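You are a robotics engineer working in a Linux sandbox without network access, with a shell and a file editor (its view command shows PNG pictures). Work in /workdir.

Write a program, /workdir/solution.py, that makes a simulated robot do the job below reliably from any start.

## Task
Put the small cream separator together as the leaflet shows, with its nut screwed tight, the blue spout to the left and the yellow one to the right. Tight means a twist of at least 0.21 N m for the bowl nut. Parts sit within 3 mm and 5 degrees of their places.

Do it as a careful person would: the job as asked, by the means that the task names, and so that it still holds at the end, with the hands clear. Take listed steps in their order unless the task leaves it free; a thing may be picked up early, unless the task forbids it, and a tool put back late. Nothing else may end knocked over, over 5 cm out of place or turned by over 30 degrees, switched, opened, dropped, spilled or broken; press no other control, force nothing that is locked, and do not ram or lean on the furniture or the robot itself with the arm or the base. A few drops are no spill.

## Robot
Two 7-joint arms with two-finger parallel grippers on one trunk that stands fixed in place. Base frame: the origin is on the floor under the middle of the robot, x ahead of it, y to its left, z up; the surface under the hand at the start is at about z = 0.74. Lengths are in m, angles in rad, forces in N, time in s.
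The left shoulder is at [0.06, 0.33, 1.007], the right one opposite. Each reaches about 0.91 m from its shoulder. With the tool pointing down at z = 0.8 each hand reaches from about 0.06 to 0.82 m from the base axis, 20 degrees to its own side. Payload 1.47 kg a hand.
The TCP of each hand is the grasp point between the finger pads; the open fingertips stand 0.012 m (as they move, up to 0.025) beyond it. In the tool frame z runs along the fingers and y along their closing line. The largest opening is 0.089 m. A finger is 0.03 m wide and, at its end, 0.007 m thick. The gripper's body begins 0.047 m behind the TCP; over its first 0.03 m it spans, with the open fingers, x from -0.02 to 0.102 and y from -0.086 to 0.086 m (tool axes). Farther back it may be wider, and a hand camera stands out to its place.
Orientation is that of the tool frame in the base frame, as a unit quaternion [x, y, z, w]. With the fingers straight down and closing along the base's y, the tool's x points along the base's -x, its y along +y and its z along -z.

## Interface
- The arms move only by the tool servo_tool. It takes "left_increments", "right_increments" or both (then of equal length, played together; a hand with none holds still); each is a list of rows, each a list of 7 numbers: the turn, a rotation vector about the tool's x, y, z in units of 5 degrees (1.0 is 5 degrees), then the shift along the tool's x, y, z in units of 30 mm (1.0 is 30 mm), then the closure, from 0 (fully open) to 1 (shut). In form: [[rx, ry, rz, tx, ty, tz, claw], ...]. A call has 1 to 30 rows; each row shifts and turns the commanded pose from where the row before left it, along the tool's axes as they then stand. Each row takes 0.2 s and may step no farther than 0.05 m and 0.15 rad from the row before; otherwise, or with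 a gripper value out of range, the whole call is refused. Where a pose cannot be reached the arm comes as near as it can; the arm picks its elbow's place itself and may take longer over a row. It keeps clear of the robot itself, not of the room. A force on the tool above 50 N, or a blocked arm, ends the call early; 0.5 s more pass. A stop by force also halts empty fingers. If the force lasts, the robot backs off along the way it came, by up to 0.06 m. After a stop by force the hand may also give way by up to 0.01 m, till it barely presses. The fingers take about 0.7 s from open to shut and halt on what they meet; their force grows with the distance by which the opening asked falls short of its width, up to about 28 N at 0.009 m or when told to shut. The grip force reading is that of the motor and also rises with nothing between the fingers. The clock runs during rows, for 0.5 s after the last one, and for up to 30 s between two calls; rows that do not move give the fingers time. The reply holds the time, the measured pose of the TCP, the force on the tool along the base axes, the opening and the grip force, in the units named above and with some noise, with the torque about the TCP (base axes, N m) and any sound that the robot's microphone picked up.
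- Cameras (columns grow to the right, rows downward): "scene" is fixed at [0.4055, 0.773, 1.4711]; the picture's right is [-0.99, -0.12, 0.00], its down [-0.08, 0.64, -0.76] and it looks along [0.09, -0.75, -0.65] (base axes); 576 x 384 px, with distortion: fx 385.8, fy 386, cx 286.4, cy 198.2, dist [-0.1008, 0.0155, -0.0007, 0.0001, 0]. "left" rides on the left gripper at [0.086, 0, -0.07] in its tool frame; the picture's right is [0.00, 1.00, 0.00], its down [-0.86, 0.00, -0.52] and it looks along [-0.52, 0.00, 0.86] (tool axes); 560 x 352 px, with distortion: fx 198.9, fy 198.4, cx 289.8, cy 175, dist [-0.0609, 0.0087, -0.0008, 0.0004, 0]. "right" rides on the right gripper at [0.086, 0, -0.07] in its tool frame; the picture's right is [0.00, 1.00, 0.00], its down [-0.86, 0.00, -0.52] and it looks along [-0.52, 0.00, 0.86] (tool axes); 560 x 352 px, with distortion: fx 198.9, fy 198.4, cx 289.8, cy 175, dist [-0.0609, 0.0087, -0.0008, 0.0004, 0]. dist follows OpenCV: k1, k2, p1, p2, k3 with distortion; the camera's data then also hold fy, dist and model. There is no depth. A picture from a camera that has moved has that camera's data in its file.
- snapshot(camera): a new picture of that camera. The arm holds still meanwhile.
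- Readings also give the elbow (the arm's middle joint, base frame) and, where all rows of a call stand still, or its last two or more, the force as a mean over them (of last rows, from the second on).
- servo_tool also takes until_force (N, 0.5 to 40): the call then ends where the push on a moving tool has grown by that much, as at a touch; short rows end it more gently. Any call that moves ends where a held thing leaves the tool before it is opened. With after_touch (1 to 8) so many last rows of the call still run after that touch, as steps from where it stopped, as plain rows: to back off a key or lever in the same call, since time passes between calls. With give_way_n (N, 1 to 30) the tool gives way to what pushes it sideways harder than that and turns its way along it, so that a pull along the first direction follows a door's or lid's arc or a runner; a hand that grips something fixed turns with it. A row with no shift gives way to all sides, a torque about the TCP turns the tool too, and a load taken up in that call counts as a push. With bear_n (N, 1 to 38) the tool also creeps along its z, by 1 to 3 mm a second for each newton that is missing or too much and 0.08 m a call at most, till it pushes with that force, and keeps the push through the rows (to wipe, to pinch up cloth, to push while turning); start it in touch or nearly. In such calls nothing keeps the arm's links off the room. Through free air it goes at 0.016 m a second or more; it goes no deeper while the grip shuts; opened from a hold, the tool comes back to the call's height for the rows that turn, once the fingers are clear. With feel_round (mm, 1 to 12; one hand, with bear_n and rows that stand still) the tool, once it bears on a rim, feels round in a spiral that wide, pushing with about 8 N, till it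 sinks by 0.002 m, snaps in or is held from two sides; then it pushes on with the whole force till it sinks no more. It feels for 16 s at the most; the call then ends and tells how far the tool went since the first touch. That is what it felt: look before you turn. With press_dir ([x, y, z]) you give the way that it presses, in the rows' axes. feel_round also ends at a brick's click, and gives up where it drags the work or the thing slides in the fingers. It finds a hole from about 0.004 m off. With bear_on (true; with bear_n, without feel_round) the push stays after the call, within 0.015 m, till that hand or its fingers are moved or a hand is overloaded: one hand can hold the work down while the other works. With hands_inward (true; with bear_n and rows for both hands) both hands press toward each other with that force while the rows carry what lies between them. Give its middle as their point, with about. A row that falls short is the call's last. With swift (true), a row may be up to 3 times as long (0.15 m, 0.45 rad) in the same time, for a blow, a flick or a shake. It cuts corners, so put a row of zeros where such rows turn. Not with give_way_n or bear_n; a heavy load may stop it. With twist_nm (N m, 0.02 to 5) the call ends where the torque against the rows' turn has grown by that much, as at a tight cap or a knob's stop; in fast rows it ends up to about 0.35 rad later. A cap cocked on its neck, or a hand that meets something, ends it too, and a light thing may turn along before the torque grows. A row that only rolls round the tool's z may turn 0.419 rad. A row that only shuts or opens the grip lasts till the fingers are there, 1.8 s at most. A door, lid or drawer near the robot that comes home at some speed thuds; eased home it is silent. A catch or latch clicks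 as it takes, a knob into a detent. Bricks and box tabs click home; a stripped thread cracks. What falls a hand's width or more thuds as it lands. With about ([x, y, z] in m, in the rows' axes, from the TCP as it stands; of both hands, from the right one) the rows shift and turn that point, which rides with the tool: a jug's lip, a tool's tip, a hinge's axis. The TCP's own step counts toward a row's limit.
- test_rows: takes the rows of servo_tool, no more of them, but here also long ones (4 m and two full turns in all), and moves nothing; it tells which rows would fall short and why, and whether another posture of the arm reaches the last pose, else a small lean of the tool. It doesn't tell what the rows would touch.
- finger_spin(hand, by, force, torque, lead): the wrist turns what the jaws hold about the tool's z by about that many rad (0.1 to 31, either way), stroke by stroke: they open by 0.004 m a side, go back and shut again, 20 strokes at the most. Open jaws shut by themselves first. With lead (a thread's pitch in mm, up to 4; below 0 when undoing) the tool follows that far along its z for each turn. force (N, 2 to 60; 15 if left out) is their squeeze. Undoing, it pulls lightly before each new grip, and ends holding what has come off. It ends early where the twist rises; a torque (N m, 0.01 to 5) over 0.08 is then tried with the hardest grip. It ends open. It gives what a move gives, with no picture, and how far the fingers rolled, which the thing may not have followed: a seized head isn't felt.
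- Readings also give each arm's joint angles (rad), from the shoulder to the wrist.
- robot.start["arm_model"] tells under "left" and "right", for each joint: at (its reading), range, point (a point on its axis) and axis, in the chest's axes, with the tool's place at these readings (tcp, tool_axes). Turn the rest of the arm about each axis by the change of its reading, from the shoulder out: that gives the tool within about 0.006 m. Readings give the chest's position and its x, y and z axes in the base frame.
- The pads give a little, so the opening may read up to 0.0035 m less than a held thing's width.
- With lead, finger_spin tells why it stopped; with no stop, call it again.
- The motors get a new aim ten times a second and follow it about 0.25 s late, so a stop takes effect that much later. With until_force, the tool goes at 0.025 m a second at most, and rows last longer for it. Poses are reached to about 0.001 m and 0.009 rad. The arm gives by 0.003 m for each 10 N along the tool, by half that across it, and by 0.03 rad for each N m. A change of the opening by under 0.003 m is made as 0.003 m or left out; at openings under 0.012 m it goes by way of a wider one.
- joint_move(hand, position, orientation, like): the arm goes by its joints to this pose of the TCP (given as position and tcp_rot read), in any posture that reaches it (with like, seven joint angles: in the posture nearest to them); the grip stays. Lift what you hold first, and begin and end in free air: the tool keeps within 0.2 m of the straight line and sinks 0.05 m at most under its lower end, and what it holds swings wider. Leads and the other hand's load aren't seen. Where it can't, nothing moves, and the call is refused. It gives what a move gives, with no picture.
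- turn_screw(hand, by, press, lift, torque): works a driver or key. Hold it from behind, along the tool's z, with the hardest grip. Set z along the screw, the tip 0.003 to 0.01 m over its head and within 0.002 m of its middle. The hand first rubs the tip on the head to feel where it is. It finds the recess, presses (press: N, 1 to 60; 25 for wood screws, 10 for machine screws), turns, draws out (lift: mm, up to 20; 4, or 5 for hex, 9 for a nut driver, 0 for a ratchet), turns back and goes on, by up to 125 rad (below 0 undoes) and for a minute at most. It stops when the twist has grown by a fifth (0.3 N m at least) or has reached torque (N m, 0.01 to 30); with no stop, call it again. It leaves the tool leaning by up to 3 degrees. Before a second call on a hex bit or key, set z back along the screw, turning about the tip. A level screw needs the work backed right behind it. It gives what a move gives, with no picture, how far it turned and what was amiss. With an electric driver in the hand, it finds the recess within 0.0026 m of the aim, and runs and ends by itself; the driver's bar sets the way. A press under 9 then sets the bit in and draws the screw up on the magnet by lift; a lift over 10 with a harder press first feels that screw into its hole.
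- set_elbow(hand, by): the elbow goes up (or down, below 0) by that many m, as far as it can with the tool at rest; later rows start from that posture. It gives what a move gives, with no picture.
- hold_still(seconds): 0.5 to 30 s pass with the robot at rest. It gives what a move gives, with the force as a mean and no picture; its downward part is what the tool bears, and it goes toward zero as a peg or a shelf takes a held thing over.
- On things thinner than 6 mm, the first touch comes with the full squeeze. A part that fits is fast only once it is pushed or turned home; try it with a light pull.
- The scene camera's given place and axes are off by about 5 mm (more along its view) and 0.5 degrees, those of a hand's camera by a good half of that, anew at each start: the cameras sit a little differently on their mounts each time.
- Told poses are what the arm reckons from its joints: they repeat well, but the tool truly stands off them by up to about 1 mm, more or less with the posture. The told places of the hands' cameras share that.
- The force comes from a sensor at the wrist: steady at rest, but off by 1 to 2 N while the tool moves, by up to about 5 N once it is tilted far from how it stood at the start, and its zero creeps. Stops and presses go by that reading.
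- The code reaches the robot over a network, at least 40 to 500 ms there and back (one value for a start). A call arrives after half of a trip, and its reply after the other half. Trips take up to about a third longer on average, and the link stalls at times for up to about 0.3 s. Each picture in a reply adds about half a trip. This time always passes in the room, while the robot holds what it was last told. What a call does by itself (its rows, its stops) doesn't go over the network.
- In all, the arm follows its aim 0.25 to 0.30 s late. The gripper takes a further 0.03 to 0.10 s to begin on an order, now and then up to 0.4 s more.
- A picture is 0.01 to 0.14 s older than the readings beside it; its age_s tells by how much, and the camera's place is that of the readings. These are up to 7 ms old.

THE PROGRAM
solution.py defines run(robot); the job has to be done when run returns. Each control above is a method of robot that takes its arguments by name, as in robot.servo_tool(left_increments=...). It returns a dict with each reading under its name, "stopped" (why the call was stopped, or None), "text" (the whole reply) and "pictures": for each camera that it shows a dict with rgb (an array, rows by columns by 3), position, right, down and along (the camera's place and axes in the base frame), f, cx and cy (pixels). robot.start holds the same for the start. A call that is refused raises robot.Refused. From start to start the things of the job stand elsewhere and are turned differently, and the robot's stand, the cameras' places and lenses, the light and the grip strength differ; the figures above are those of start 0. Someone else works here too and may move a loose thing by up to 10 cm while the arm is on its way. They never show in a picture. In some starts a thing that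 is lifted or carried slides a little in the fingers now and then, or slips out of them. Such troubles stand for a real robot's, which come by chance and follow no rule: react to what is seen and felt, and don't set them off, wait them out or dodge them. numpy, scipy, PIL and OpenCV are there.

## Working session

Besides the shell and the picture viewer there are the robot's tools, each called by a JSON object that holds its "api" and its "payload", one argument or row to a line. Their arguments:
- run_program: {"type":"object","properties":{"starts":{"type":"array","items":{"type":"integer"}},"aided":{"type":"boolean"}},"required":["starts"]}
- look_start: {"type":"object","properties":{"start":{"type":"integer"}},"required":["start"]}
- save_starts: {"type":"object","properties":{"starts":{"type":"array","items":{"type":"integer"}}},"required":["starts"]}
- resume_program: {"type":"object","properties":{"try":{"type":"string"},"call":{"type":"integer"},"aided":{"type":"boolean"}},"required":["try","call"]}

Start 0 reads:
clock: 0.0
left_position: [0.3606, 0.1529, 1.1057]
left_tcp_rot: [0.0, 1.0, 0.0, 0.0]
left_force: [0.0, 0.0, 0.0]
left_ft_torque: [0.0, 0.0, 0.0]
left_grip_width: 0.0889
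left_gripper_force: 0.0
left_joint angles: [1.227, -0.51, -0.506, 2.049, -0.239, 1.548, -2.361]
left_elbow: [0.0489, 0.4361, 1.2851]
right_position: [0.3462, -0.1827, 1.1315]
right_tcp_rot: [0.001, 1.0, 0.0, 0.001]
right_force: [0.0, 0.0, 0.0]
right_ft_torque: [0.0, 0.0, 0.0]
right_grip_width: 0.0889
right_gripper_force: 0.0
right_joint angles: [1.197, -0.592, -0.478, 2.026, -0.26, 1.649, -2.37]
right_elbow: [0.0369, -0.4552, 1.2759]
chest position: [0.0001, 0.0002, 1.007]
chest axes: [[1.0, -0.0004, 0.0], [0.0004, 1.0, 0.0], [0.0, 0.0, 1.0]]
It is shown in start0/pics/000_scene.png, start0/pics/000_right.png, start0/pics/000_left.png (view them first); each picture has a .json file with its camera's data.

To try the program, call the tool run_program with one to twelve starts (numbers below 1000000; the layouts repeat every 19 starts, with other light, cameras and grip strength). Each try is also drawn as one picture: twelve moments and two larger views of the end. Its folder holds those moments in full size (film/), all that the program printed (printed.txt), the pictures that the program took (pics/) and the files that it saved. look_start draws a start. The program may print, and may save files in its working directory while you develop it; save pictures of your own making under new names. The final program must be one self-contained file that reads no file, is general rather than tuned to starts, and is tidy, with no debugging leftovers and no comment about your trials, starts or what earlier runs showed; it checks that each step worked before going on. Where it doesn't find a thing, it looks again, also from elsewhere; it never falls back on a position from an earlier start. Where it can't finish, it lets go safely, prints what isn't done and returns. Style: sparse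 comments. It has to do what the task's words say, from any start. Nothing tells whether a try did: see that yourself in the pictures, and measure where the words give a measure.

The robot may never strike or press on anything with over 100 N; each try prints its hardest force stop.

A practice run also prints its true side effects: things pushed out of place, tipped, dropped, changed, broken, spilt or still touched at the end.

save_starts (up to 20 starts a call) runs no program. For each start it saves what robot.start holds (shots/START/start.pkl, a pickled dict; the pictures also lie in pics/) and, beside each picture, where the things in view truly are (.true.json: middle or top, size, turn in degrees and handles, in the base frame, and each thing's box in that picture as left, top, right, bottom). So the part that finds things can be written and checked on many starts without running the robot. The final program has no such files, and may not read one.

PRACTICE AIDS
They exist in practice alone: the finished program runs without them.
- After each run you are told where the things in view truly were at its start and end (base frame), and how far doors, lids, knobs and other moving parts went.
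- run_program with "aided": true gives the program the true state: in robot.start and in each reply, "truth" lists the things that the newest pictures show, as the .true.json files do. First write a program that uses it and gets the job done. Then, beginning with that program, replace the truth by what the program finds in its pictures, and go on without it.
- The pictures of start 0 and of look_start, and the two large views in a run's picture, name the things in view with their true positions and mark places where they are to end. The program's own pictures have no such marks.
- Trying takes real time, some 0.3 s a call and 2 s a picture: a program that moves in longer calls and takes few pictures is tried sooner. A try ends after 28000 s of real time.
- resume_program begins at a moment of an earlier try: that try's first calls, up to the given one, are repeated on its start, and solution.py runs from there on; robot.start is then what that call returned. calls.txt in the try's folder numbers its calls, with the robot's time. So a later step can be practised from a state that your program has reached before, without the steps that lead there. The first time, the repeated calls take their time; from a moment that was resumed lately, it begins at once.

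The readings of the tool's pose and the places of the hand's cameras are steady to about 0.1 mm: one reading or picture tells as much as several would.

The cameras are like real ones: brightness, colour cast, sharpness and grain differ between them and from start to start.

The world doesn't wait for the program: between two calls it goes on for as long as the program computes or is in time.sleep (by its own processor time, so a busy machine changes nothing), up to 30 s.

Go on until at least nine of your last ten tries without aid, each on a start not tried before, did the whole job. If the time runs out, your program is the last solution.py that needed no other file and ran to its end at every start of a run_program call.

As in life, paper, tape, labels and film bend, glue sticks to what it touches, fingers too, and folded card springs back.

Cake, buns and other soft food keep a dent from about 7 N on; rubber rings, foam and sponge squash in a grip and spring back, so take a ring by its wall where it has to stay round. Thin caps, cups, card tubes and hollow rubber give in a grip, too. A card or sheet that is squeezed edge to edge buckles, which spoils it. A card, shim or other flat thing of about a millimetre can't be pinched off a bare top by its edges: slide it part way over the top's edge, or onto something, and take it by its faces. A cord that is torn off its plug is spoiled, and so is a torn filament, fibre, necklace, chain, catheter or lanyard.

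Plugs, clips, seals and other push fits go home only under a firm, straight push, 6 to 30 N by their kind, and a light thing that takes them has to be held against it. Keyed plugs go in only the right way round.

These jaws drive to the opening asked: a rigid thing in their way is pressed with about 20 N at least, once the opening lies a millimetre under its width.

```bash
cd /workdir; ls -laR . | head -50; cat start0/pics/*.json; nproc; free -g; python3 -c "import cv2,scipy,numpy,sys;print(cv2.__version__,scipy.__version__,numpy.__version__,sys.version)"
```

```text
.:
total 16
drwxr-xr-x  4 agent agent 4096 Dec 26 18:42 .
drwxr-xr-x 22 root  root  4096 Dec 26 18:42 ..
drwxr-xr-x  2 agent agent 4096 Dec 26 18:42 pics
drwxr-xr-x  3 agent agent 4096 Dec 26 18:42 start0

./pics:
total 8
drwxr-xr-x 2 agent agent 4096 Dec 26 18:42 .
drwxr-xr-x 4 agent agent 4096 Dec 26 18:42 ..

./start0:
total 12
drwxr-xr-x 3 agent agent 4096 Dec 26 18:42 .
drwxr-xr-x 4 agent agent 4096 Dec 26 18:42 ..
drwxr-xr-x 2 agent agent 4096 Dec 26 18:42 pics

./start0/pics:
total 896
drwxr-xr-x 2 agent agent   4096 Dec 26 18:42 .
drwxr-xr-x 3 agent agent   4096 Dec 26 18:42 ..
-rw-r--r-- 1 agent agent    273 Jan  1  1970 000_left.json
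-rw-r--r-- 1 agent agent 313310 Jan  1  1970 000_left.png
-rw-r--r-- 1 agent agent    274 Jan  1  1970 000_right.json
-rw-r--r-- 1 agent agent 269631 Jan  1  1970 000_right.png
-rw-r--r-- 1 agent agent    276 Jan  1  1970 000_scene.json
-rw-r--r-- 1 agent agent 310133 Jan  1  1970 000_scene.png
{"position": [0.274, 0.1523, 1.1756], "right": [0.0007, 1.0, 0.0005], "down": [0.8552, -0.0008, 0.5184], "along": [0.5184, 0.0002, -0.8552], "f": 198.9, "cx": 289.8, "cy": 175.0, "fy": 198.4, "dist": [-0.0609, 0.0087, -0.0008, 0.0004, 0], "model": "radial", "age_s": 0.107}{"position": [0.2601, -0.1819, 1.201], "right": [0.0009, 1.0, 0.0018], "down": [0.8547, -0.0017, 0.5192], "along": [0.5192, 0.0011, -0.8547], "f": 198.9, "cx": 289.8, "cy": 175.0, "fy": 198.4, "dist": [-0.0609, 0.0087, -0.0008, 0.0004, 0], "model": "radial", "age_s": 0.097}{"position": [0.4055, 0.773, 1.4711], "right": [-0.9925, -0.1223, 0.0], "down": [-0.0794, 0.6446, -0.7604], "along": [0.093, -0.7547, -0.6494], "f": 385.8, "cx": 286.4, "cy": 198.2, "fy": 386.0, "dist": [-0.1008, 0.0155, -0.0007, 0.0001, 0], "model": "radial", "age_s": 0.113}2
               total        used        free      shared  buff/cache   available
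Mem:               3           0           3           0           0           3
Swap:              0           0           0
4.12.0 1.16.1 2.3.5 3.13.15 (main, Aug  5 2026, 12:25:43) [GCC 15.3.0]
```

View /workdir/start0/pics/000_scene.png

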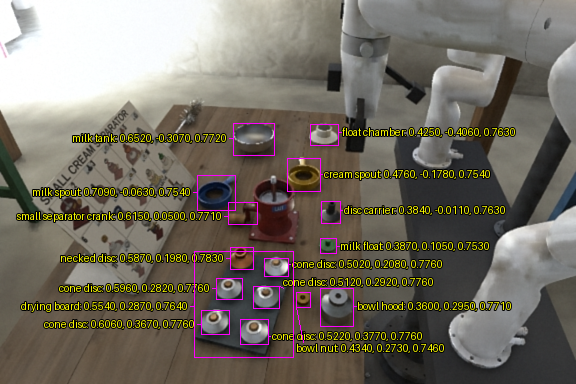

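View /workdir/start0/pics/000_right.png

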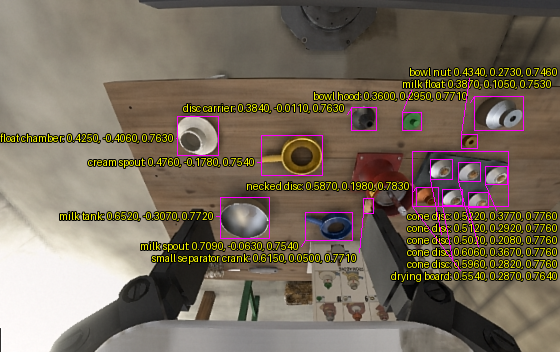

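View /workdir/start0/pics/000_left.png

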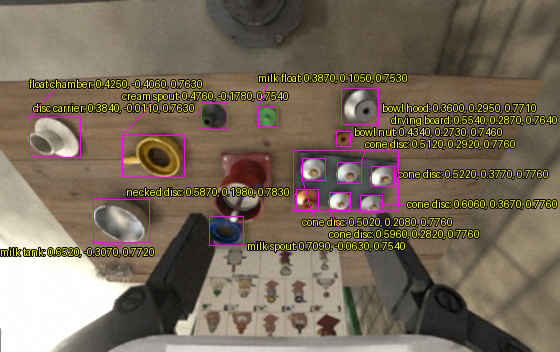

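{"api": "save_starts", "payload": {
  "starts": [0,1,2,3,4,5,6,7,8,9,10,11,12,13,14,15,16,17,18]
}}

```text
shots/0: start.pkl, pics/000_scene.true.json, pics/000_right.true.json, pics/000_left.true.json
shots/1: start.pkl, pics/000_scene.true.json, pics/000_right.true.json, pics/000_left.true.json
shots/2: start.pkl, pics/000_scene.true.json, pics/000_right.true.json, pics/000_left.true.json
shots/3: start.pkl, pics/000_scene.true.json, pics/000_right.true.json, pics/000_left.true.json
shots/4: start.pkl, pics/000_scene.true.json, pics/000_right.true.json, pics/000_left.true.json
shots/5: start.pkl, pics/000_scene.true.json, pics/000_right.true.json, pics/000_left.true.json
shots/6: start.pkl, pics/000_scene.true.json, pics/000_right.true.json, pics/000_left.true.json
shots/7: start.pkl, pics/000_scene.true.json, pics/000_right.true.json, pics/000_left.true.json
shots/8: start.pkl, pics/000_scene.true.json, pics/000_right.true.json, pics/000_left.true.json
shots/9: start.pkl, pics/000_scene.true.json, pics/000_right.true.json, pics/000_left.true.json
shots/10: start.pkl, pics/000_scene.true.json, pics/000_right.true.json, pics/000_left.true.json
shots/11: start.pkl, pics/000_scene.true.json, pics/000_right.true.json, pics/000_left.true.json
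shots/12: start.pkl, pics/000_scene.true.json, pics/000_right.true.json, pics/000_left.true.json
shots/13: start.pkl, pics/000_scene.true.json, pics/000_right.true.json, pics/000_left.true.json
shots/14: start.pkl, pics/000_scene.true.json, pics/000_right.true.json, pics/000_left.true.json
shots/15: start.pkl, pics/000_scene.true.json, pics/000_right.true.json, pics/000_left.true.json
shots/16: start.pkl, pics/000_scene.true.json, pics/000_right.true.json, pics/000_left.true.json
shots/17: start.pkl, pics/000_scene.true.json, pics/000_right.true.json, pics/000_left.true.json
shots/18: start.pkl, pics/000_scene.true.json, pics/000_right.true.json, pics/000_left.true.json
```

```bash
cd /workdir; cat shots/0/pics/000_scene.true.json; echo; python3 -c "
import pickle
d=pickle.load(open('shots/0/start.pkl','rb'))
for k,v in d.items():
    if k=='pictures':
        for c,p in v.items(): print(c,{a:(b if a!='rgb' else b.shape) for a,b in p.items()})
    else: print(k,v)
"; ls shots/0/pics
```

```text
{"time_s": 0.0, "things": [{"name": "disc carrier", "centre": [0.384, -0.011, 0.763], "size": [0.055, 0.055, 0.046], "yaw": -21.0, "tilt": 0, "foot_top_z": [0.74, 0.786], "box": [321, 201, 340, 223]}, {"name": "cone disc", "centre": [0.522, 0.377, 0.776], "size": [0.055, 0.055, 0.016], "yaw": -97.0, "tilt": 0, "foot_top_z": [0.767, 0.784], "box": [240, 319, 268, 344]}, {"name": "cone disc", "centre": [0.512, 0.292, 0.776], "size": [0.055, 0.055, 0.016], "yaw": -97.0, "tilt": 0, "foot_top_z": [0.767, 0.784], "box": [253, 286, 279, 308]}, {"name": "cone disc", "centre": [0.502, 0.208, 0.776], "size": [0.055, 0.055, 0.016], "yaw": -97.0, "tilt": 0, "foot_top_z": [0.767, 0.784], "box": [264, 258, 288, 276]}, {"name": "cone disc", "centre": [0.606, 0.367, 0.776], "size": [0.055, 0.055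, 0.016], "yaw": -97.0, "tilt": 0, "foot_top_z": [0.767, 0.784], "box": [201, 310, 229, 334]}, {"name": "cone disc", "centre": [0.596, 0.282, 0.776], "size": [0.055, 0.055, 0.016], "yaw": -97.0, "tilt": 0, "foot_top_z": [0.767, 0.784], "box": [216, 278, 242, 299]}, {"name": "necked disc", "centre": [0.587, 0.198, 0.783], "size": [0.055, 0.055, 0.031], "yaw": -97.0, "tilt": 0, "foot_top_z": [0.767, 0.798], "box": [230, 247, 253, 269]}, {"name": "bowl hood", "centre": [0.36, 0.295, 0.771], "size": [0.066, 0.064, 0.062], "yaw": -88.0, "tilt": 0, "foot_top_z": [0.74, 0.802], "box": [320, 288, 353, 326]}, {"name": "milk spout", "centre": [0.709, -0.063, 0.754], "size": [0.15, 0.098, 0.028], "yaw": -108.0, "tilt": 0, "foot_top_z": [0.74, 0.768], "box": [197, 175, 235, 210]}, {"name": "cream spout", "centre": [0.476, -0.178, 0.754], "size": [0.15, 0.098, 0.028], "yaw": -82.0, "tilt": 0, "foot_top_z": [0.74, 0.768], "box": [287, 158, 320, 191]}, {"name": "float chamber", "centre": [0.425, -0.406, 0.763], "size": [0.098, 0.098, 0.046], "yaw": -71.0, "tilt": 0, "foot_top_z": [0.74, 0.786], "box": [310, 124, 338, 145]}, {"name": "milk float", "centre": [0.387, 0.105, 0.753], "size": [0.042, 0.042, 0.026], "yaw": -28.0, "tilt": 0, "foot_top_z": [0.74, 0.766], "box": [320, 238, 336, 253]}, {"name": "milk tank", "centre": [0.652, -0.307, 0.772], "size": [0.132, 0.129, 0.064], "yaw": -116.0, "tilt": 0, "foot_top_z": [0.74, 0.804], "box": [233, 123, 274, 155]}, {"name": "bowl nut", "centre": [0.434, 0.273, 0.746], "size": [0.03, 0.03, 0.013], "yaw": 84.0, "tilt": 0, "foot_top_z": [0.74, 0.753], "box": [296, 292, 310, 307]}, {"name": "drying board", "centre": [0.554, 0.287, 0.764], "size": [0.24, 0.15, 0.048], "yaw": -97.0, "tilt": 0, "foot_top_z": [0.74, 0.788], "box": [194, 251, 293, 357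]}, {"name": "small separator crank", "centre": [0.615, 0.05, 0.771], "handles": [[0.636, 0.05, 0.756]], "moves": "turns", "axis": [-1.0, 0.0, 0.0], "pivot": [0.567, 0.05, 0.8], "now": 0.0, "shut_open": [0.0, 360.0], "box": [228, 202, 257, 224]}]}
stopped None
text clock: 0.0
left_position: [0.3606, 0.1529, 1.1057]
left_tcp_rot: [0.0, 1.0, 0.0, 0.0]
left_force: [0.0, 0.0, 0.0]
left_ft_torque: [0.0, 0.0, 0.0]
left_grip_width: 0.0889
left_gripper_force: 0.0
left_joint angles: [1.227, -0.51, -0.506, 2.049, -0.239, 1.548, -2.361]
left_elbow: [0.0489, 0.4361, 1.2851]
right_position: [0.3462, -0.1827, 1.1315]
right_tcp_rot: [0.001, 1.0, 0.0, 0.001]
right_force: [0.0, 0.0, 0.0]
right_ft_torque: [0.0, 0.0, 0.0]
right_grip_width: 0.0889
right_gripper_force: 0.0
right_joint angles: [1.197, -0.592, -0.478, 2.026, -0.26, 1.649, -2.37]
right_elbow: [0.0369, -0.4552, 1.2759]
chest position: [0.0001, 0.0002, 1.007]
chest axes: [[1.0, -0.0004, 0.0], [0.0004, 1.0, 0.0], [0.0, 0.0, 1.0]]
clock 0.0
left_position [0.3606, 0.1529, 1.1057]
left_tcp_rot [0.0, 1.0, 0.0, 0.0]
left_force [0.0, 0.0, 0.0]
left_ft_torque [0.0, 0.0, 0.0]
left_grip_width 0.0889
left_gripper_force 0.0
left_joint angles [1.227, -0.51, -0.506, 2.049, -0.239, 1.548, -2.361]
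left_elbow [0.0489, 0.4361, 1.2851]
right_position [0.3462, -0.1827, 1.1315]
right_tcp_rot [0.001, 1.0, 0.0, 0.001]
right_force [0.0, 0.0, 0.0]
right_ft_torque [0.0, 0.0, 0.0]
right_grip_width 0.0889
right_gripper_force 0.0
right_joint angles [1.197, -0.592, -0.478, 2.026, -0.26, 1.649, -2.37]
right_elbow [0.0369, -0.4552, 1.2759]
chest position [0.0001, 0.0002, 1.007]
chest axes [[1.0, -0.0004, 0.0], [0.0004, 1.0, 0.0], [0.0, 0.0, 1.0]]
scene {'position': array([0.4055, 0.773 , 1.4711]), 'right': array([-0.9925, -0.1223,  0.    ]), 'down': array([-0.0794,  0.6446, -0.7604]), 'along': array([ 0.093 , -0.7547, -0.6494]), 'f': 385.8, 'cx': 286.4, 'cy': 198.2, 'fy': 386.0, 'dist': array([-1.008e-01,  1.550e-02, -7.000e-04,  1.000e-04,  0.000e+00]), 'model': 'radial', 'age_s': 0.113, 'rgb': (384, 576, 3)}
right {'position': array([ 0.2601, -0.1819,  1.201 ]), 'right': array([9.0e-04, 1.0e+00, 1.8e-03]), 'down': array([ 0.8547, -0.0017,  0.5192]), 'along': array([ 0.5192,  0.0011, -0.8547]), 'f': 198.9, 'cx': 289.8, 'cy': 175.0, 'fy': 198.4, 'dist': array([-0.0609,  0.0087, -0.0008,  0.0004,  0.    ]), 'model': 'radial', 'age_s': 0.097, 'rgb': (352, 560, 3)}
left {'position': array([0.274 , 0.1523, 1.1756]), 'right': array([7.e-04, 1.e+00, 5.e-04]), 'down': array([ 8.552e-01, -8.000e-04,  5.184e-01]), 'along': array([ 5.184e-01,  2.000e-04, -8.552e-01]), 'f': 198.9, 'cx': 289.8, 'cy': 175.0, 'fy': 198.4, 'dist': array([-0.0609,  0.0087, -0.0008,  0.0004,  0.    ]), 'model': 'radial', 'age_s': 0.107, 'rgb': (352, 560, 3)}
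arm_model {'left': {'at': [1.22662, -0.51051, -0.50702, 2.04954, -0.23963, 1.54776, -2.36091], 'range': [[-3.05433, 3.05433], [-2.02458, 2.05949], [-3.05433, 3.05433], [-0.05236, 3.15905], [-3.05433, 3.05433], [-1.65806, 3.10669], [-3.05433, 3.05433]], 'point': [[0.06, 0.33, 0.0], [0.06, 0.33, 0.0], [0.0117, 0.4648, 0.2557], [0.0492, 0.4357, 0.2781], [0.3066, 0.2064, 0.3455], [0.3066, 0.2064, 0.3455], [0.3606, 0.1529, 0.2485]], 'axis': [[0.0, 0.0, -1.0], [0.9414, 0.3373, 0.0], [0.1648, -0.4599, -0.8725], [0.6801, 0.6937, -0.2372], [-0.71, 0.7038, 0.0228], [0.704, 0.7102, 0.0002], [-0.0003, 0.0001, 1.0]], 'slides': [False, False, False, False, False, False, False], 'tcp': [0.3606, 0.1529, 0.0987], 'tool_axes': [[-1.0, 0.0003, -0.0003], [0.0003, 1.0, -0.0001], [0.0003, -0.0001, -1.0]]}, 'right': {'at': [1.1973, -0.59132, -0.4777, 2.02633, -0.26005, 1.64881, -2.37016], 'range': [[-3.05433, 3.05433], [-2.02458, 2.05949], [-3.05433, 3.05433], [-0.05236, 3.15905], [-3.05433, 3.05433], [-1.65806, 3.10669], [-3.05433, 3.05433]], 'point': [[0.06, -0.33, 0.0], [0.06, -0.33, 0.0], [0.0004, -0.4821, 0.2432], [0.037, -0.4548, 0.2692], [0.2916, -0.2355, 0.3711], [0.2916, -0.2355, 0.3711], [0.3463, -0.1825, 0.2742]], 'axis': [[0.0, 0.0, 1.0], [-0.9311, 0.3648, 0.0], [-0.2034, -0.5191, 0.8302], [-0.6877, 0.6793, 0.2563], [0.7154, 0.6942, 0.0793], [-0.6964, 0.7176, -0.0001], [0.001, 0.0008, -1.0]], 'slides': [False, False, False, False, False, False, False], 'tcp': [0.3464, -0.1824, 0.1244], 'tool_axes': [[-1.0, 0.001, -0.001], [0.001, 1.0, 0.0008], [0.001, 0.0008, -1.0]]}}
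000_left.json
000_left.png
000_left.true.json
000_right.json
000_right.png
000_right.true.json
000_scene.json
000_scene.png
000_scene.true.json
```

```bash
cd /workdir; mkdir -p v; python3 -c "
import cv2,numpy as np
ims=[cv2.imread(f'shots/{i}/pics/000_scene.png') for i in range(19)]
ims.append(np.zeros_like(ims[0]))
for k in range(0,20,10):
    pass
def grid(l,n): return np.vstack([np.hstack(l[i:i+n]) for i in range(0,len(l),n)])
cv2.imwrite('v/s0.png',grid(ims[:9],3))
cv2.imwrite('v/s1.png',grid(ims[9:18],3))
im=cv2.imread('shots/0/pics/000_scene.png'); cv2.imwrite('v/big.png',cv2.resize(im[80:370,20:400],None,fx=4,fy=4,interpolation=cv2.INTER_CUBIC))
"
```

```text
(no output)
```

View /workdir/v/s0.png

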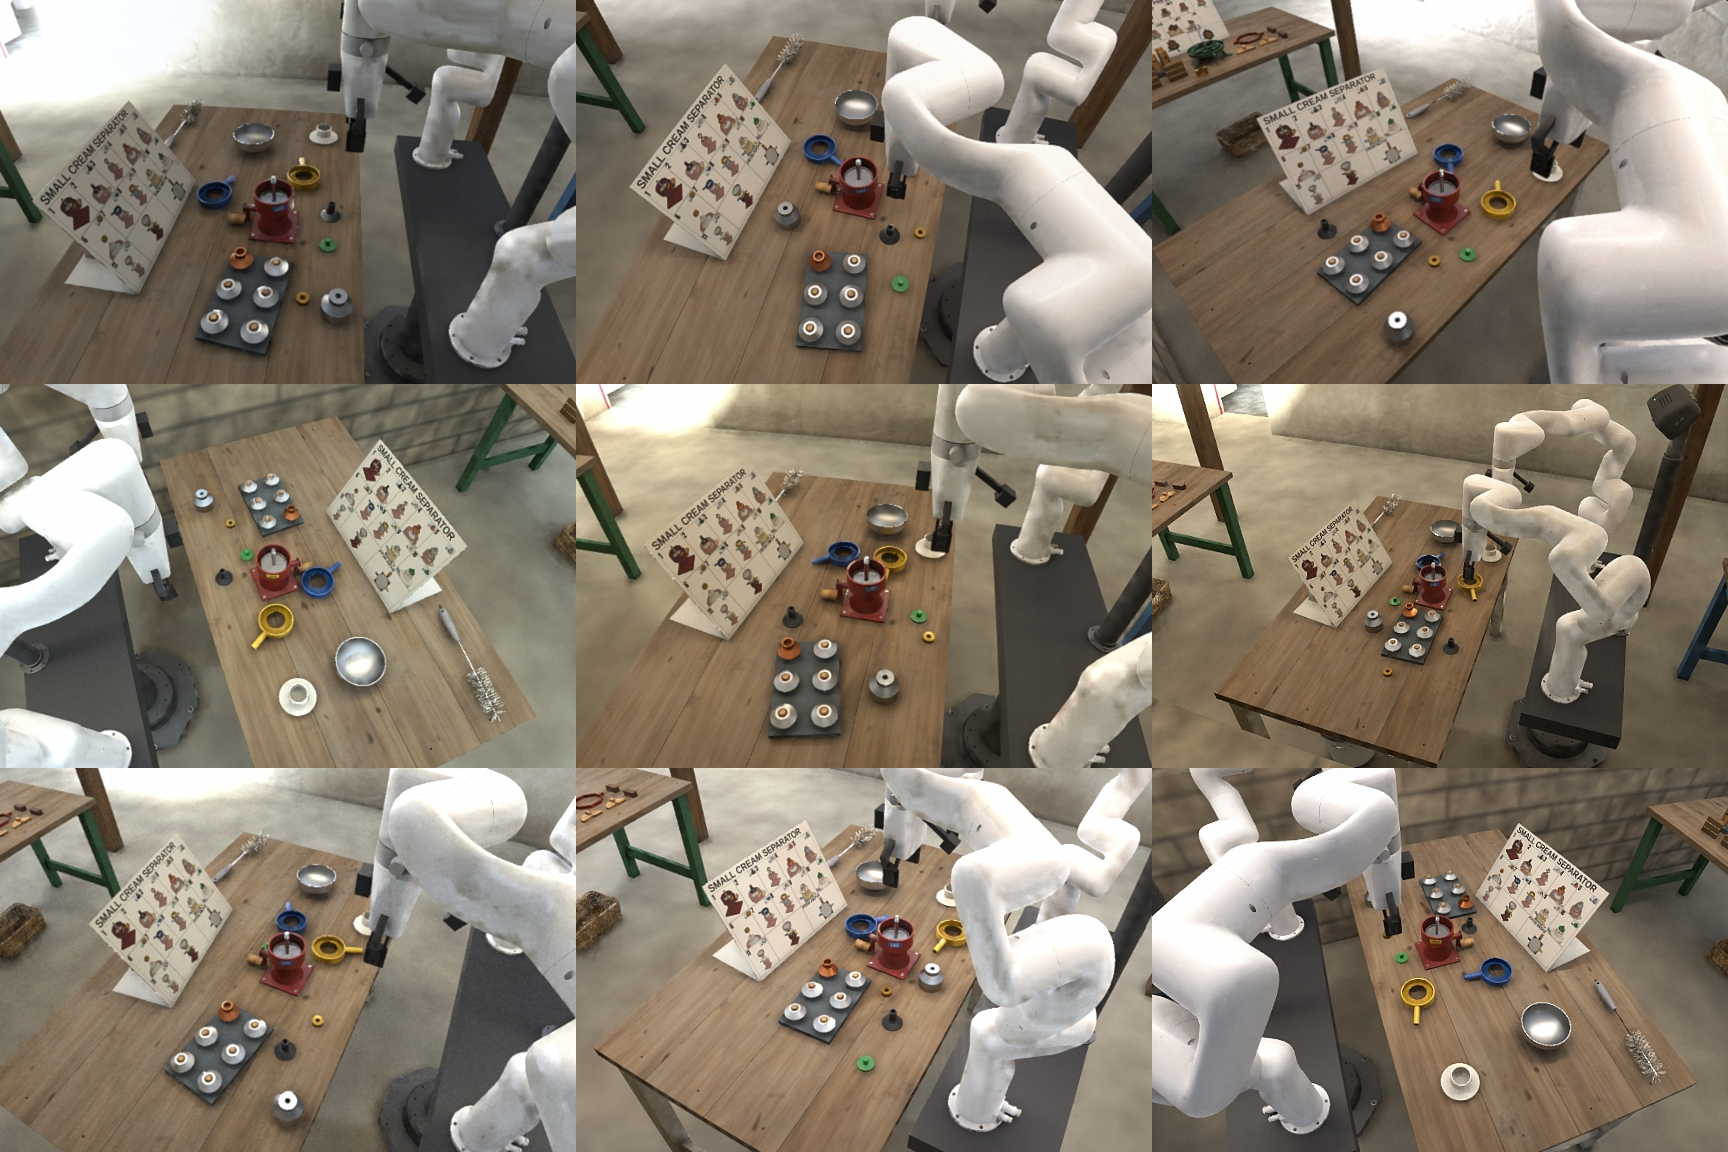

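View /workdir/v/big.png

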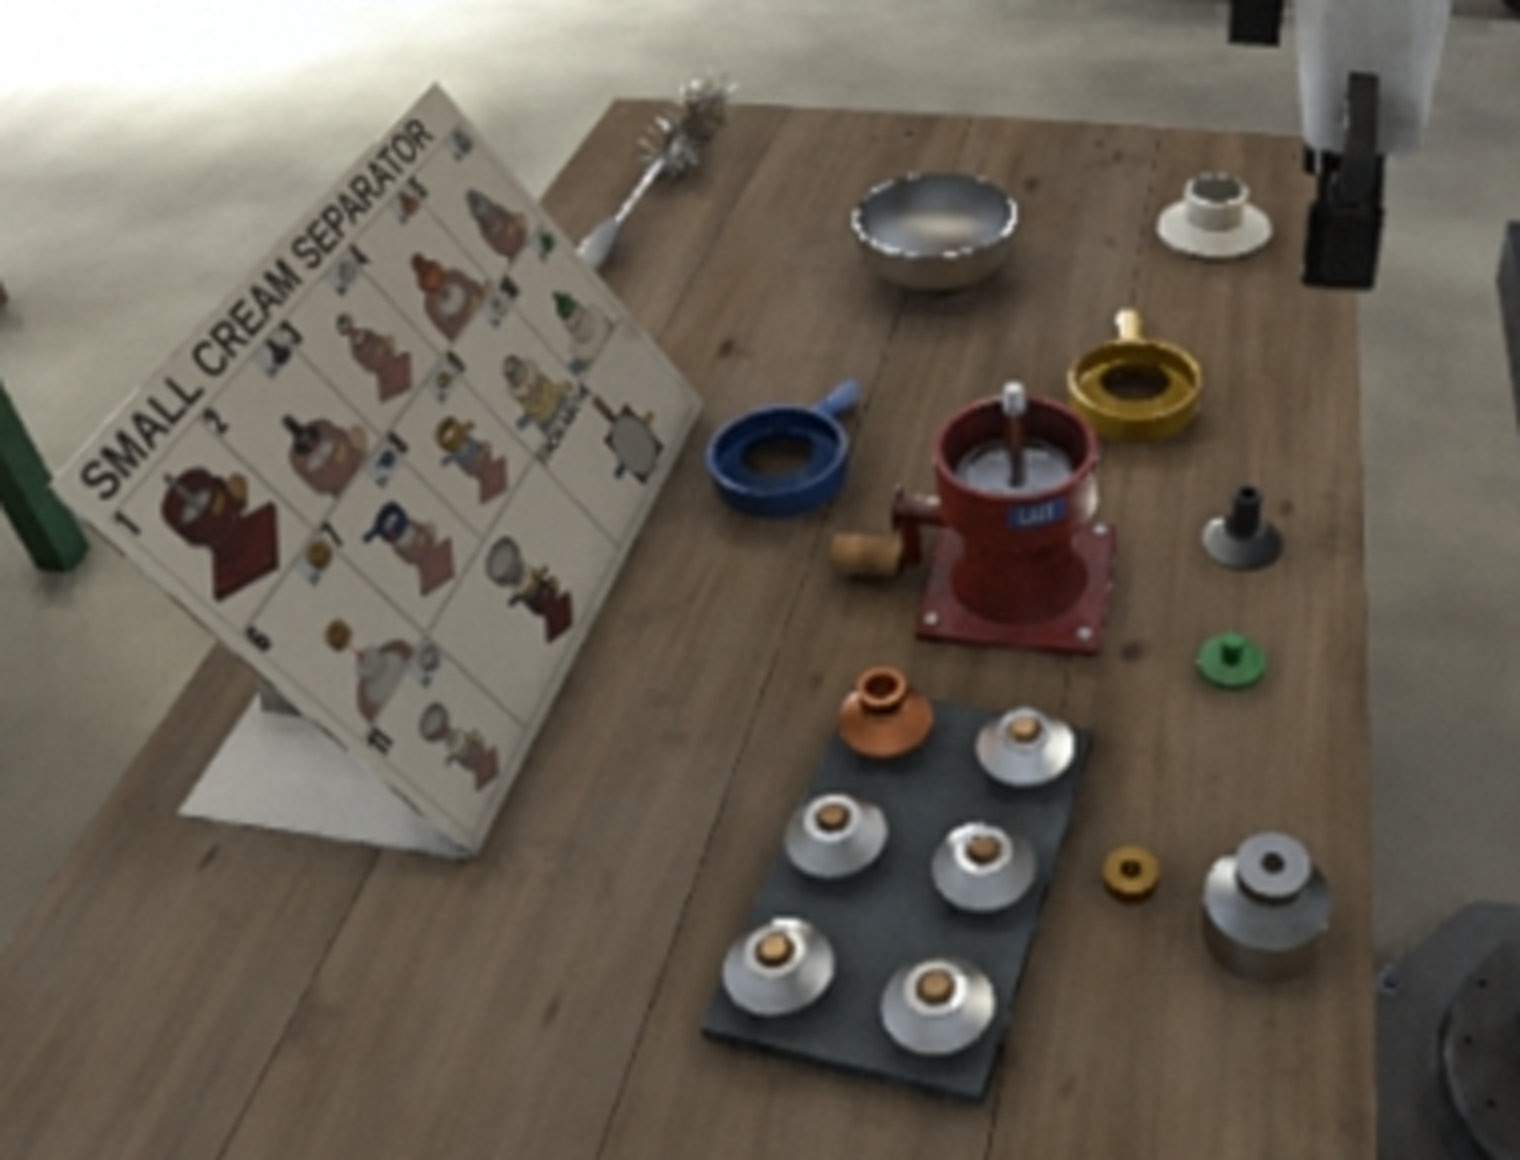

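```bash
cd /workdir; python3 -c "
import json,pickle
for i in range(19):
    seen={}
    for c in ['scene','left','right']:
        for t in json.load(open(f'shots/{i}/pics/000_{c}.true.json'))['things']:
            seen[(t['name'],tuple(t['centre']))]=t
    d=pickle.load(open(f'shots/{i}/start.pkl','rb'))
    print('==',i,d['left_position'],d['right_position'],d['left_tcp_rot'],d['chest position'],d['chest axes'][0], d['pictures']['left']['f'],d['pictures']['right']['f'],d['pictures']['left']['rgb'].shape)
    s=''
    for k,t in sorted(seen.items()):
        if t['name']=='cone disc': continue
        s+=f\"{t['name'].split()[-1] if 'spout' not in t['name'] else t['name']} {t['centre']} {t.get('yaw',t.get('pivot'))} {t.get('axis','')}; \"
    print(s, sum(k[0]=='cone disc' for k in seen))
"
```

```text
== 0 [0.3606, 0.1529, 1.1057] [0.3462, -0.1827, 1.1315] [0.0, 1.0, 0.0, 0.0] [0.0001, 0.0002, 1.007] [1.0, -0.0004, 0.0] 198.9 198.9 (352, 560, 3)
hood [0.36, 0.295, 0.771] -88.0 ; nut [0.434, 0.273, 0.746] 84.0 ; cream spout [0.476, -0.178, 0.754] -82.0 ; carrier [0.384, -0.011, 0.763] -21.0 ; board [0.554, 0.287, 0.764] -97.0 ; chamber [0.425, -0.406, 0.763] -71.0 ; float [0.387, 0.105, 0.753] -28.0 ; milk spout [0.709, -0.063, 0.754] -108.0 ; tank [0.652, -0.307, 0.772] -116.0 ; disc [0.587, 0.198, 0.783] -97.0 ; crank [0.615, 0.05, 0.771] [0.567, 0.05, 0.8] [-1.0, 0.0, 0.0];  5
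== 1 [0.3552, 0.1641, 1.1173] [0.3553, -0.1642, 1.1802] [0.0, 1.0, 0.001, 0.0] [-0.0001, 0.0001, 1.0069] [1.0, -0.0004, 0.0] 198.9 198.9 (352, 560, 3)
hood [0.645, 0.117, 0.771] 180.0 ; nut [0.295, 0.071, 0.746] 148.0 ; cream spout [0.38, -0.172, 0.754] 116.0 ; carrier [0.371, 0.095, 0.763] 4.0 ; board [0.463, 0.298, 0.764] -79.0 ; chamber [0.402, -0.477, 0.763] 114.0 ; float [0.317, 0.222, 0.753] -145.0 ; milk spout [0.612, -0.118, 0.754] 154.0 ; tank [0.567, -0.294, 0.772] 8.0 ; disc [0.521, 0.222, 0.783] -79.0 ; crank [0.565, 0.0, 0.771] [0.517, 0.0, 0.8] [-1.0, 0.0, 0.0];  5
== 2 [0.3097, 0.24, 1.1865] [0.3184, -0.0387, 1.1439] [0.0, 1.0, 0.0, 0.0] [-0.0001, -0.0001, 1.007] [1.0, 0.0, 0.0] 198.9 198.9 (352, 560, 3)
hood [0.458, 0.479, 0.771] 24.0 ; nut [0.53, 0.289, 0.746] -49.0 ; cream spout [0.54, 0.003, 0.754] -53.0 ; carrier [0.822, 0.414, 0.763] 52.0 ; chamber [0.498, -0.209, 0.763] -79.0 ; float [0.481, 0.214, 0.753] -76.0 ; milk spout [0.762, -0.032, 0.754] 138.0 ; tank [0.693, -0.279, 0.772] -148.0 ; disc [0.712, 0.309, 0.783] -85.0 ;  5
== 3 [0.3693, 0.1288, 1.1757] [0.3666, -0.1384, 1.1614] [0.001, 1.0, -0.001, 0.0] [0.0001, -0.0001, 1.0069] [1.0, -0.0004, 0.0] 198.9 198.9 (352, 560, 3)
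hood [0.506, 0.365, 0.771] 109.0 ; nut [0.567, 0.251, 0.746] 97.0 ; cream spout [0.563, -0.15, 0.754] -149.0 ; carrier [0.487, 0.06, 0.763] -105.0 ; chamber [0.564, -0.357, 0.763] -43.0 ; float [0.58, 0.114, 0.753] -14.0 ; milk spout [0.77, -0.053, 0.754] 24.0 ; tank [0.745, -0.341, 0.772] -146.0 ; disc [0.766, 0.203, 0.783] -87.0 ;  5
== 4 [0.3695, 0.1285, 1.1102] [0.3517, -0.1725, 1.1179] [0.001, 1.0, 0.0, 0.0] [-0.0002, -0.0, 1.0071] [1.0, -0.0004, 0.0] 198.9 198.9 (352, 560, 3)
hood [0.438, 0.256, 0.771] -159.0 ; nut [0.353, 0.086, 0.746] 3.0 ; cream spout [0.494, -0.153, 0.754] 88.0 ; carrier [0.706, 0.096, 0.763] -13.0 ; chamber [0.375, -0.273, 0.763] -93.0 ; float [0.384, 0.02, 0.753] 166.0 ; milk spout [0.657, -0.163, 0.754] 32.0 ; tank [0.53, -0.34, 0.772] -9.0 ; disc [0.673, 0.208, 0.783] -75.0 ; crank [0.615, 0.0, 0.771] [0.567, 0.0, 0.8] [-1.0, 0.0, 0.0];  5
== 5 [0.3865, 0.2542, 1.0953] [0.382, -0.0858, 1.1123] [0.001, 1.0, 0.0, 0.0] [-0.0001, 0.0, 1.007] [1.0, -0.0004, 0.0] 198.9 198.9 (352, 560, 3)
hood [0.732, 0.264, 0.771] -50.0 ; nut [0.603, 0.447, 0.746] 79.0 ; cream spout [0.457, -0.04, 0.754] 116.0 ; carrier [0.441, 0.278, 0.763] 132.0 ; board [0.583, 0.262, 0.764] -88.0 ; chamber [0.438, -0.275, 0.763] 113.0 ; float [0.709, 0.122, 0.753] 30.0 ; milk spout [0.651, -0.146, 0.754] -109.0 ; tank [0.651, -0.33, 0.772] -77.0 ; disc [0.628, 0.179, 0.783] -88.0 ;  5
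== 6 [0.3756, 0.2701, 1.1446] [0.3833, -0.0813, 1.1482] [0.001, 1.0, 0.0, 0.0] [0.0001, -0.0001, 1.0071] [1.0, -0.0004, 0.0] 198.9 198.9 (352, 560, 3)
hood [0.459, 0.454, 0.771] -155.0 ; nut [0.49, 0.211, 0.746] -37.0 ; cream spout [0.532, -0.042, 0.754] -155.0 ; carrier [0.529, 0.32, 0.763] -171.0 ; chamber [0.481, -0.198, 0.763] 92.0 ; float [0.725, 0.031, 0.753] 11.0 ; milk spout [0.719, -0.113, 0.754] -58.0 ; tank [0.71, -0.3, 0.772] -167.0 ; disc [0.701, 0.297, 0.783] -98.0 ;  5
== 7 [0.3493, 0.1774, 1.1828] [0.3504, -0.1753, 1.1165] [0.0, 1.0, 0.0, 0.0] [0.0001, 0.0001, 1.007] [1.0, -0.0004, 0.0] 198.9 198.9 (352, 560, 3)
hood [0.302, 0.033, 0.771] 51.0 ; nut [0.392, 0.122, 0.746] -32.0 ; cream spout [0.327, -0.159, 0.754] 80.0 ; carrier [0.333, 0.206, 0.763] -173.0 ; chamber [0.396, -0.362, 0.763] 14.0 ; float [0.331, 0.352, 0.753] -142.0 ; milk spout [0.567, -0.096, 0.754] -120.0 ; tank [0.652, -0.301, 0.772] 171.0 ; disc [0.562, 0.146, 0.783] -87.0 ; crank [0.515, 0.0, 0.771] [0.467, 0.0, 0.8] [-1.0, 0.0, 0.0];  5
== 8 [0.3343, 0.2035, 1.1843] [0.3551, -0.1655, 1.1559] [0.001, 1.0, 0.0, -0.001] [-0.0, -0.0001, 1.0069] [1.0, -0.0004, 0.0] 198.9 198.9 (352, 560, 3)
hood [0.386, 0.364, 0.771] -138.0 ; nut [0.392, 0.177, 0.746] -149.0 ; cream spout [0.412, -0.121, 0.754] -109.0 ; carrier [0.671, 0.123, 0.763] 152.0 ; chamber [0.447, -0.384, 0.763] 41.0 ; float [0.413, 0.062, 0.753] 62.0 ; milk spout [0.648, -0.091, 0.754] 172.0 ; tank [0.709, -0.328, 0.772] -163.0 ; disc [0.694, 0.221, 0.783] -90.0 ;  5
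== 9 [0.3529, 0.1701, 1.1703] [0.3541, -0.167, 1.0982] [0.0, 1.0, 0.001, 0.0] [-0.0001, 0.0, 1.0071] [1.0, -0.0004, 0.0] 198.9 198.9 (352, 560, 3)
hood [0.405, 0.291, 0.771] -119.0 ; nut [0.445, 0.449, 0.746] 97.0 ; cream spout [0.495, -0.209, 0.754] 36.0 ; carrier [0.404, 0.183, 0.763] -18.0 ; chamber [0.483, -0.43, 0.763] -39.0 ; float [0.465, 0.057, 0.753] -26.0 ; milk spout [0.707, -0.138, 0.754] 129.0 ; tank [0.72, -0.377, 0.772] -155.0 ; disc [0.59, 0.149, 0.783] -114.0 ;  5
== 10 [0.4017, 0.2308, 1.1473] [0.3666, -0.1373, 1.0866] [-0.001, 1.0, -0.001, 0.001] [0.0, -0.0, 1.007] [1.0, -0.0004, 0.0] 198.9 198.9 (352, 560, 3)
hood [0.376, 0.456, 0.771] -91.0 ; nut [0.367, 0.317, 0.746] 4.0 ; cream spout [0.467, -0.082, 0.754] 180.0 ; carrier [0.396, 0.065, 0.763] 30.0 ; chamber [0.456, -0.255, 0.763] 64.0 ; float [0.346, -0.027, 0.753] -64.0 ; milk spout [0.646, -0.059, 0.754] -66.0 ; tank [0.715, -0.263, 0.772] 83.0 ; disc [0.615, 0.19, 0.783] -114.0 ; crank [0.615, 0.05, 0.771] [0.567, 0.05, 0.8] [-1.0, 0.0, 0.0];  5
== 11 [0.3433, 0.6135, 1.1225] [0.376, -0.1108, 1.1108] [0.0, 1.0, -0.001, 0.0] [-0.0001, 0.0002, 1.0068] [1.0, -0.0004, 0.0] 198.9 198.9 (352, 560, 3)
hood [0.51, 0.141, 0.771] 152.0 ; nut [0.508, 0.382, 0.746] 98.0 ; cream spout [0.49, 0.013, 0.754] 3.0 ; carrier [0.548, -0.096, 0.763] 121.0 ; chamber [0.62, -0.269, 0.763] 87.0 ; float [0.496, 0.234, 0.753] 92.0 ; milk spout [0.713, -0.106, 0.754] -8.0 ; tank [0.795, -0.338, 0.772] 63.0 ; disc [0.703, 0.239, 0.783] -108.0 ;  5
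== 12 [0.3498, 0.1761, 1.1957] [0.3698, -0.128, 1.1884] [0.0, 1.0, 0.0, 0.0] [0.0, -0.0, 1.0072] [1.0, 0.0, 0.0] 198.9 198.9 (352, 560, 3)
hood [0.429, 0.416, 0.771] -70.0 ; nut [0.435, 0.572, 0.746] -19.0 ; cream spout [0.526, -0.097, 0.754] -87.0 ; carrier [0.47, 0.22, 0.763] 2.0 ; chamber [0.434, -0.286, 0.763] -3.0 ; float [0.392, 0.054, 0.753] 165.0 ; milk spout [0.683, -0.034, 0.754] 80.0 ; tank [0.565, -0.281, 0.772] 90.0 ; disc [0.691, 0.287, 0.783] -74.0 ;  5
== 13 [0.3827, 0.2603, 1.1235] [0.3846, -0.076, 1.1296] [0.001, 1.0, 0.0, 0.0] [0.0001, -0.0, 1.0069] [1.0, -0.0004, 0.0] 198.9 198.9 (352, 560, 3)
hood [0.435, 0.463, 0.771] 84.0 ; nut [0.51, 0.248, 0.746] -70.0 ; cream spout [0.561, -0.007, 0.754] -172.0 ; carrier [0.701, 0.212, 0.763] 84.0 ; chamber [0.536, -0.23, 0.763] -7.0 ; float [0.435, 0.097, 0.753] -98.0 ; milk spout [0.726, 0.084, 0.754] 88.0 ; tank [0.728, -0.196, 0.772] -67.0 ; disc [0.696, 0.322, 0.783] -103.0 ;  5
== 14 [0.4007, 0.3486, 1.1521] [0.3907, -0.0283, 1.0917] [-0.001, 1.0, 0.002, 0.001] [-0.0, -0.0001, 1.0071] [1.0, -0.0004, 0.0] 198.9 198.9 (352, 560, 3)
hood [0.6, 0.556, 0.771] -119.0 ; nut [0.292, 0.166, 0.746] 8.0 ; cream spout [0.328, -0.094, 0.754] -70.0 ; carrier [0.366, 0.419, 0.763] -81.0 ; board [0.54, 0.337, 0.764] -66.0 ; chamber [0.386, -0.302, 0.763] -79.0 ; float [0.376, 0.165, 0.753] -169.0 ; milk spout [0.495, -0.054, 0.754] 79.0 ; tank [0.644, -0.246, 0.772] -63.0 ; disc [0.614, 0.277, 0.783] -66.0 ; crank [0.565, 0.1, 0.771] [0.517, 0.1, 0.8] [-1.0, 0.0, 0.0];  5
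== 15 [0.3832, 0.5664, 1.1386] [0.3389, -0.1964, 1.1285] [0.0, 1.0, -0.001, 0.001] [-0.0, 0.0001, 1.007] [1.0, -0.0004, 0.0] 198.9 198.9 (352, 560, 3)
hood [0.779, 0.027, 0.771] -108.0 ; nut [0.607, 0.123, 0.746] 160.0 ; cream spout [0.504, -0.253, 0.754] -175.0 ; carrier [0.513, 0.075, 0.763] -18.0 ; chamber [0.533, -0.425, 0.763] 144.0 ; float [0.516, -0.01, 0.753] -36.0 ; milk spout [0.746, -0.215, 0.754] 22.0 ; tank [0.712, -0.521, 0.772] 147.0 ; disc [0.806, 0.152, 0.783] -78.0 ;  5
== 16 [0.3459, 0.1838, 1.189] [0.3836, -0.0794, 1.1183] [0.0, 1.0, 0.0, 0.0] [0.0, -0.0001, 1.007] [1.0, -0.0004, 0.0] 198.9 198.9 (352, 560, 3)
hood [0.441, 0.425, 0.771] -61.0 ; nut [0.396, 0.29, 0.746] -30.0 ; cream spout [0.394, 0.016, 0.754] -72.0 ; carrier [0.378, 0.157, 0.763] -27.0 ; chamber [0.433, -0.259, 0.763] -11.0 ; float [0.482, -0.15, 0.753] -82.0 ; milk spout [0.629, -0.107, 0.754] -105.0 ; tank [0.666, -0.297, 0.772] -84.0 ; disc [0.658, 0.306, 0.783] -86.0 ;  5
== 17 [0.418, 0.1965, 1.0928] [0.3623, -0.1496, 1.1512] [0.001, 1.0, 0.0, -0.001] [-0.0002, 0.0002, 1.0072] [1.0, -0.0004, 0.0] 198.9 198.9 (352, 560, 3)
hood [0.447, 0.294, 0.771] 55.0 ; nut [0.484, 0.378, 0.746] 36.0 ; cream spout [0.481, -0.197, 0.754] 169.0 ; carrier [0.461, 0.129, 0.763] 156.0 ; board [0.679, 0.241, 0.764] -95.0 ; chamber [0.456, -0.336, 0.763] 3.0 ; float [0.406, -0.051, 0.753] -6.0 ; milk spout [0.711, -0.186, 0.754] -130.0 ; tank [0.72, -0.397, 0.772] 165.0 ; disc [0.714, 0.153, 0.783] -95.0 ;  5
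== 18 [0.3465, 0.1818, 1.1191] [0.3538, -0.1671, 1.1749] [0.001, 1.0, 0.0, 0.0] [-0.0001, -0.0001, 1.0069] [1.0, -0.0004, 0.0] 198.9 198.9 (352, 560, 3)
hood [0.461, 0.298, 0.771] -64.0 ; nut [0.41, 0.216, 0.746] -3.0 ; cream spout [0.411, -0.196, 0.754] 2.0 ; carrier [0.473, 0.157, 0.763] 178.0 ; chamber [0.422, -0.345, 0.763] 4.0 ; float [0.427, -0.022, 0.753] 68.0 ; milk spout [0.571, -0.196, 0.754] -75.0 ; tank [0.732, -0.321, 0.772] 7.0 ; disc [0.666, 0.161, 0.783] -101.0 ;  5
```

{"api": "look_start", "payload": {
  "start": 2
}}

```text
clock: 0.0
left_position: [0.3097, 0.24, 1.1865]
left_tcp_rot: [0.0, 1.0, 0.0, 0.0]
left_force: [0.0, 0.0, 0.0]
left_ft_torque: [0.0, 0.0, 0.0]
left_grip_width: 0.0889
left_gripper_force: 0.0
left_joint angles: [1.36, -0.785, -0.492, 1.918, -0.365, 1.923, -2.274]
left_elbow: [0.0481, 0.506, 1.2469]
right_position: [0.3184, -0.0387, 1.1439]
right_tcp_rot: [0.0, 1.0, 0.001, 0.001]
right_force: [0.0, 0.0, 0.0]
right_ft_torque: [0.0, 0.0, 0.0]
right_grip_width: 0.0889
right_gripper_force: 0.0
right_joint angles: [0.768, -0.271, 0.065, 1.812, 0.017, 1.597, -2.313]
right_elbow: [0.0378, -0.3471, 1.3031]
chest position: [-0.0001, -0.0001, 1.007]
chest axes: [[1.0, 0.0, 0.0], [0.0, 1.0, 0.0], [0.0, 0.0, 1.0]]
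pictures: runs/002_start2/pics/000_scene.png, runs/002_start2/pics/000_right.png, runs/002_start2/pics/000_left.png
```

View /workdir/runs/002_start2/pics/000_scene.png

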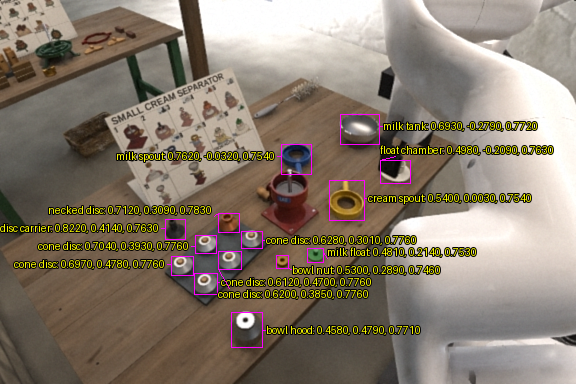

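```bash
cd /workdir; ls -R runs; python3 -c "
import cv2,numpy as np
ims=[cv2.imread(f'shots/{i}/pics/000_scene.png') for i in range(19)]
def grid(l,n): return np.vstack([np.hstack(l[i:i+n]) for i in range(0,len(l),n)])
ims=[cv2.imread(f'shots/{i}/pics/000_left.png') for i in range(19)]
cv2.imwrite('v/l0.png',grid(ims[:12],3))
"
```

```text
runs:
002_start2

runs/002_start2:
pics

runs/002_start2/pics:
000_left.json
000_left.png
000_right.json
000_right.png
000_scene.json
000_scene.png
```

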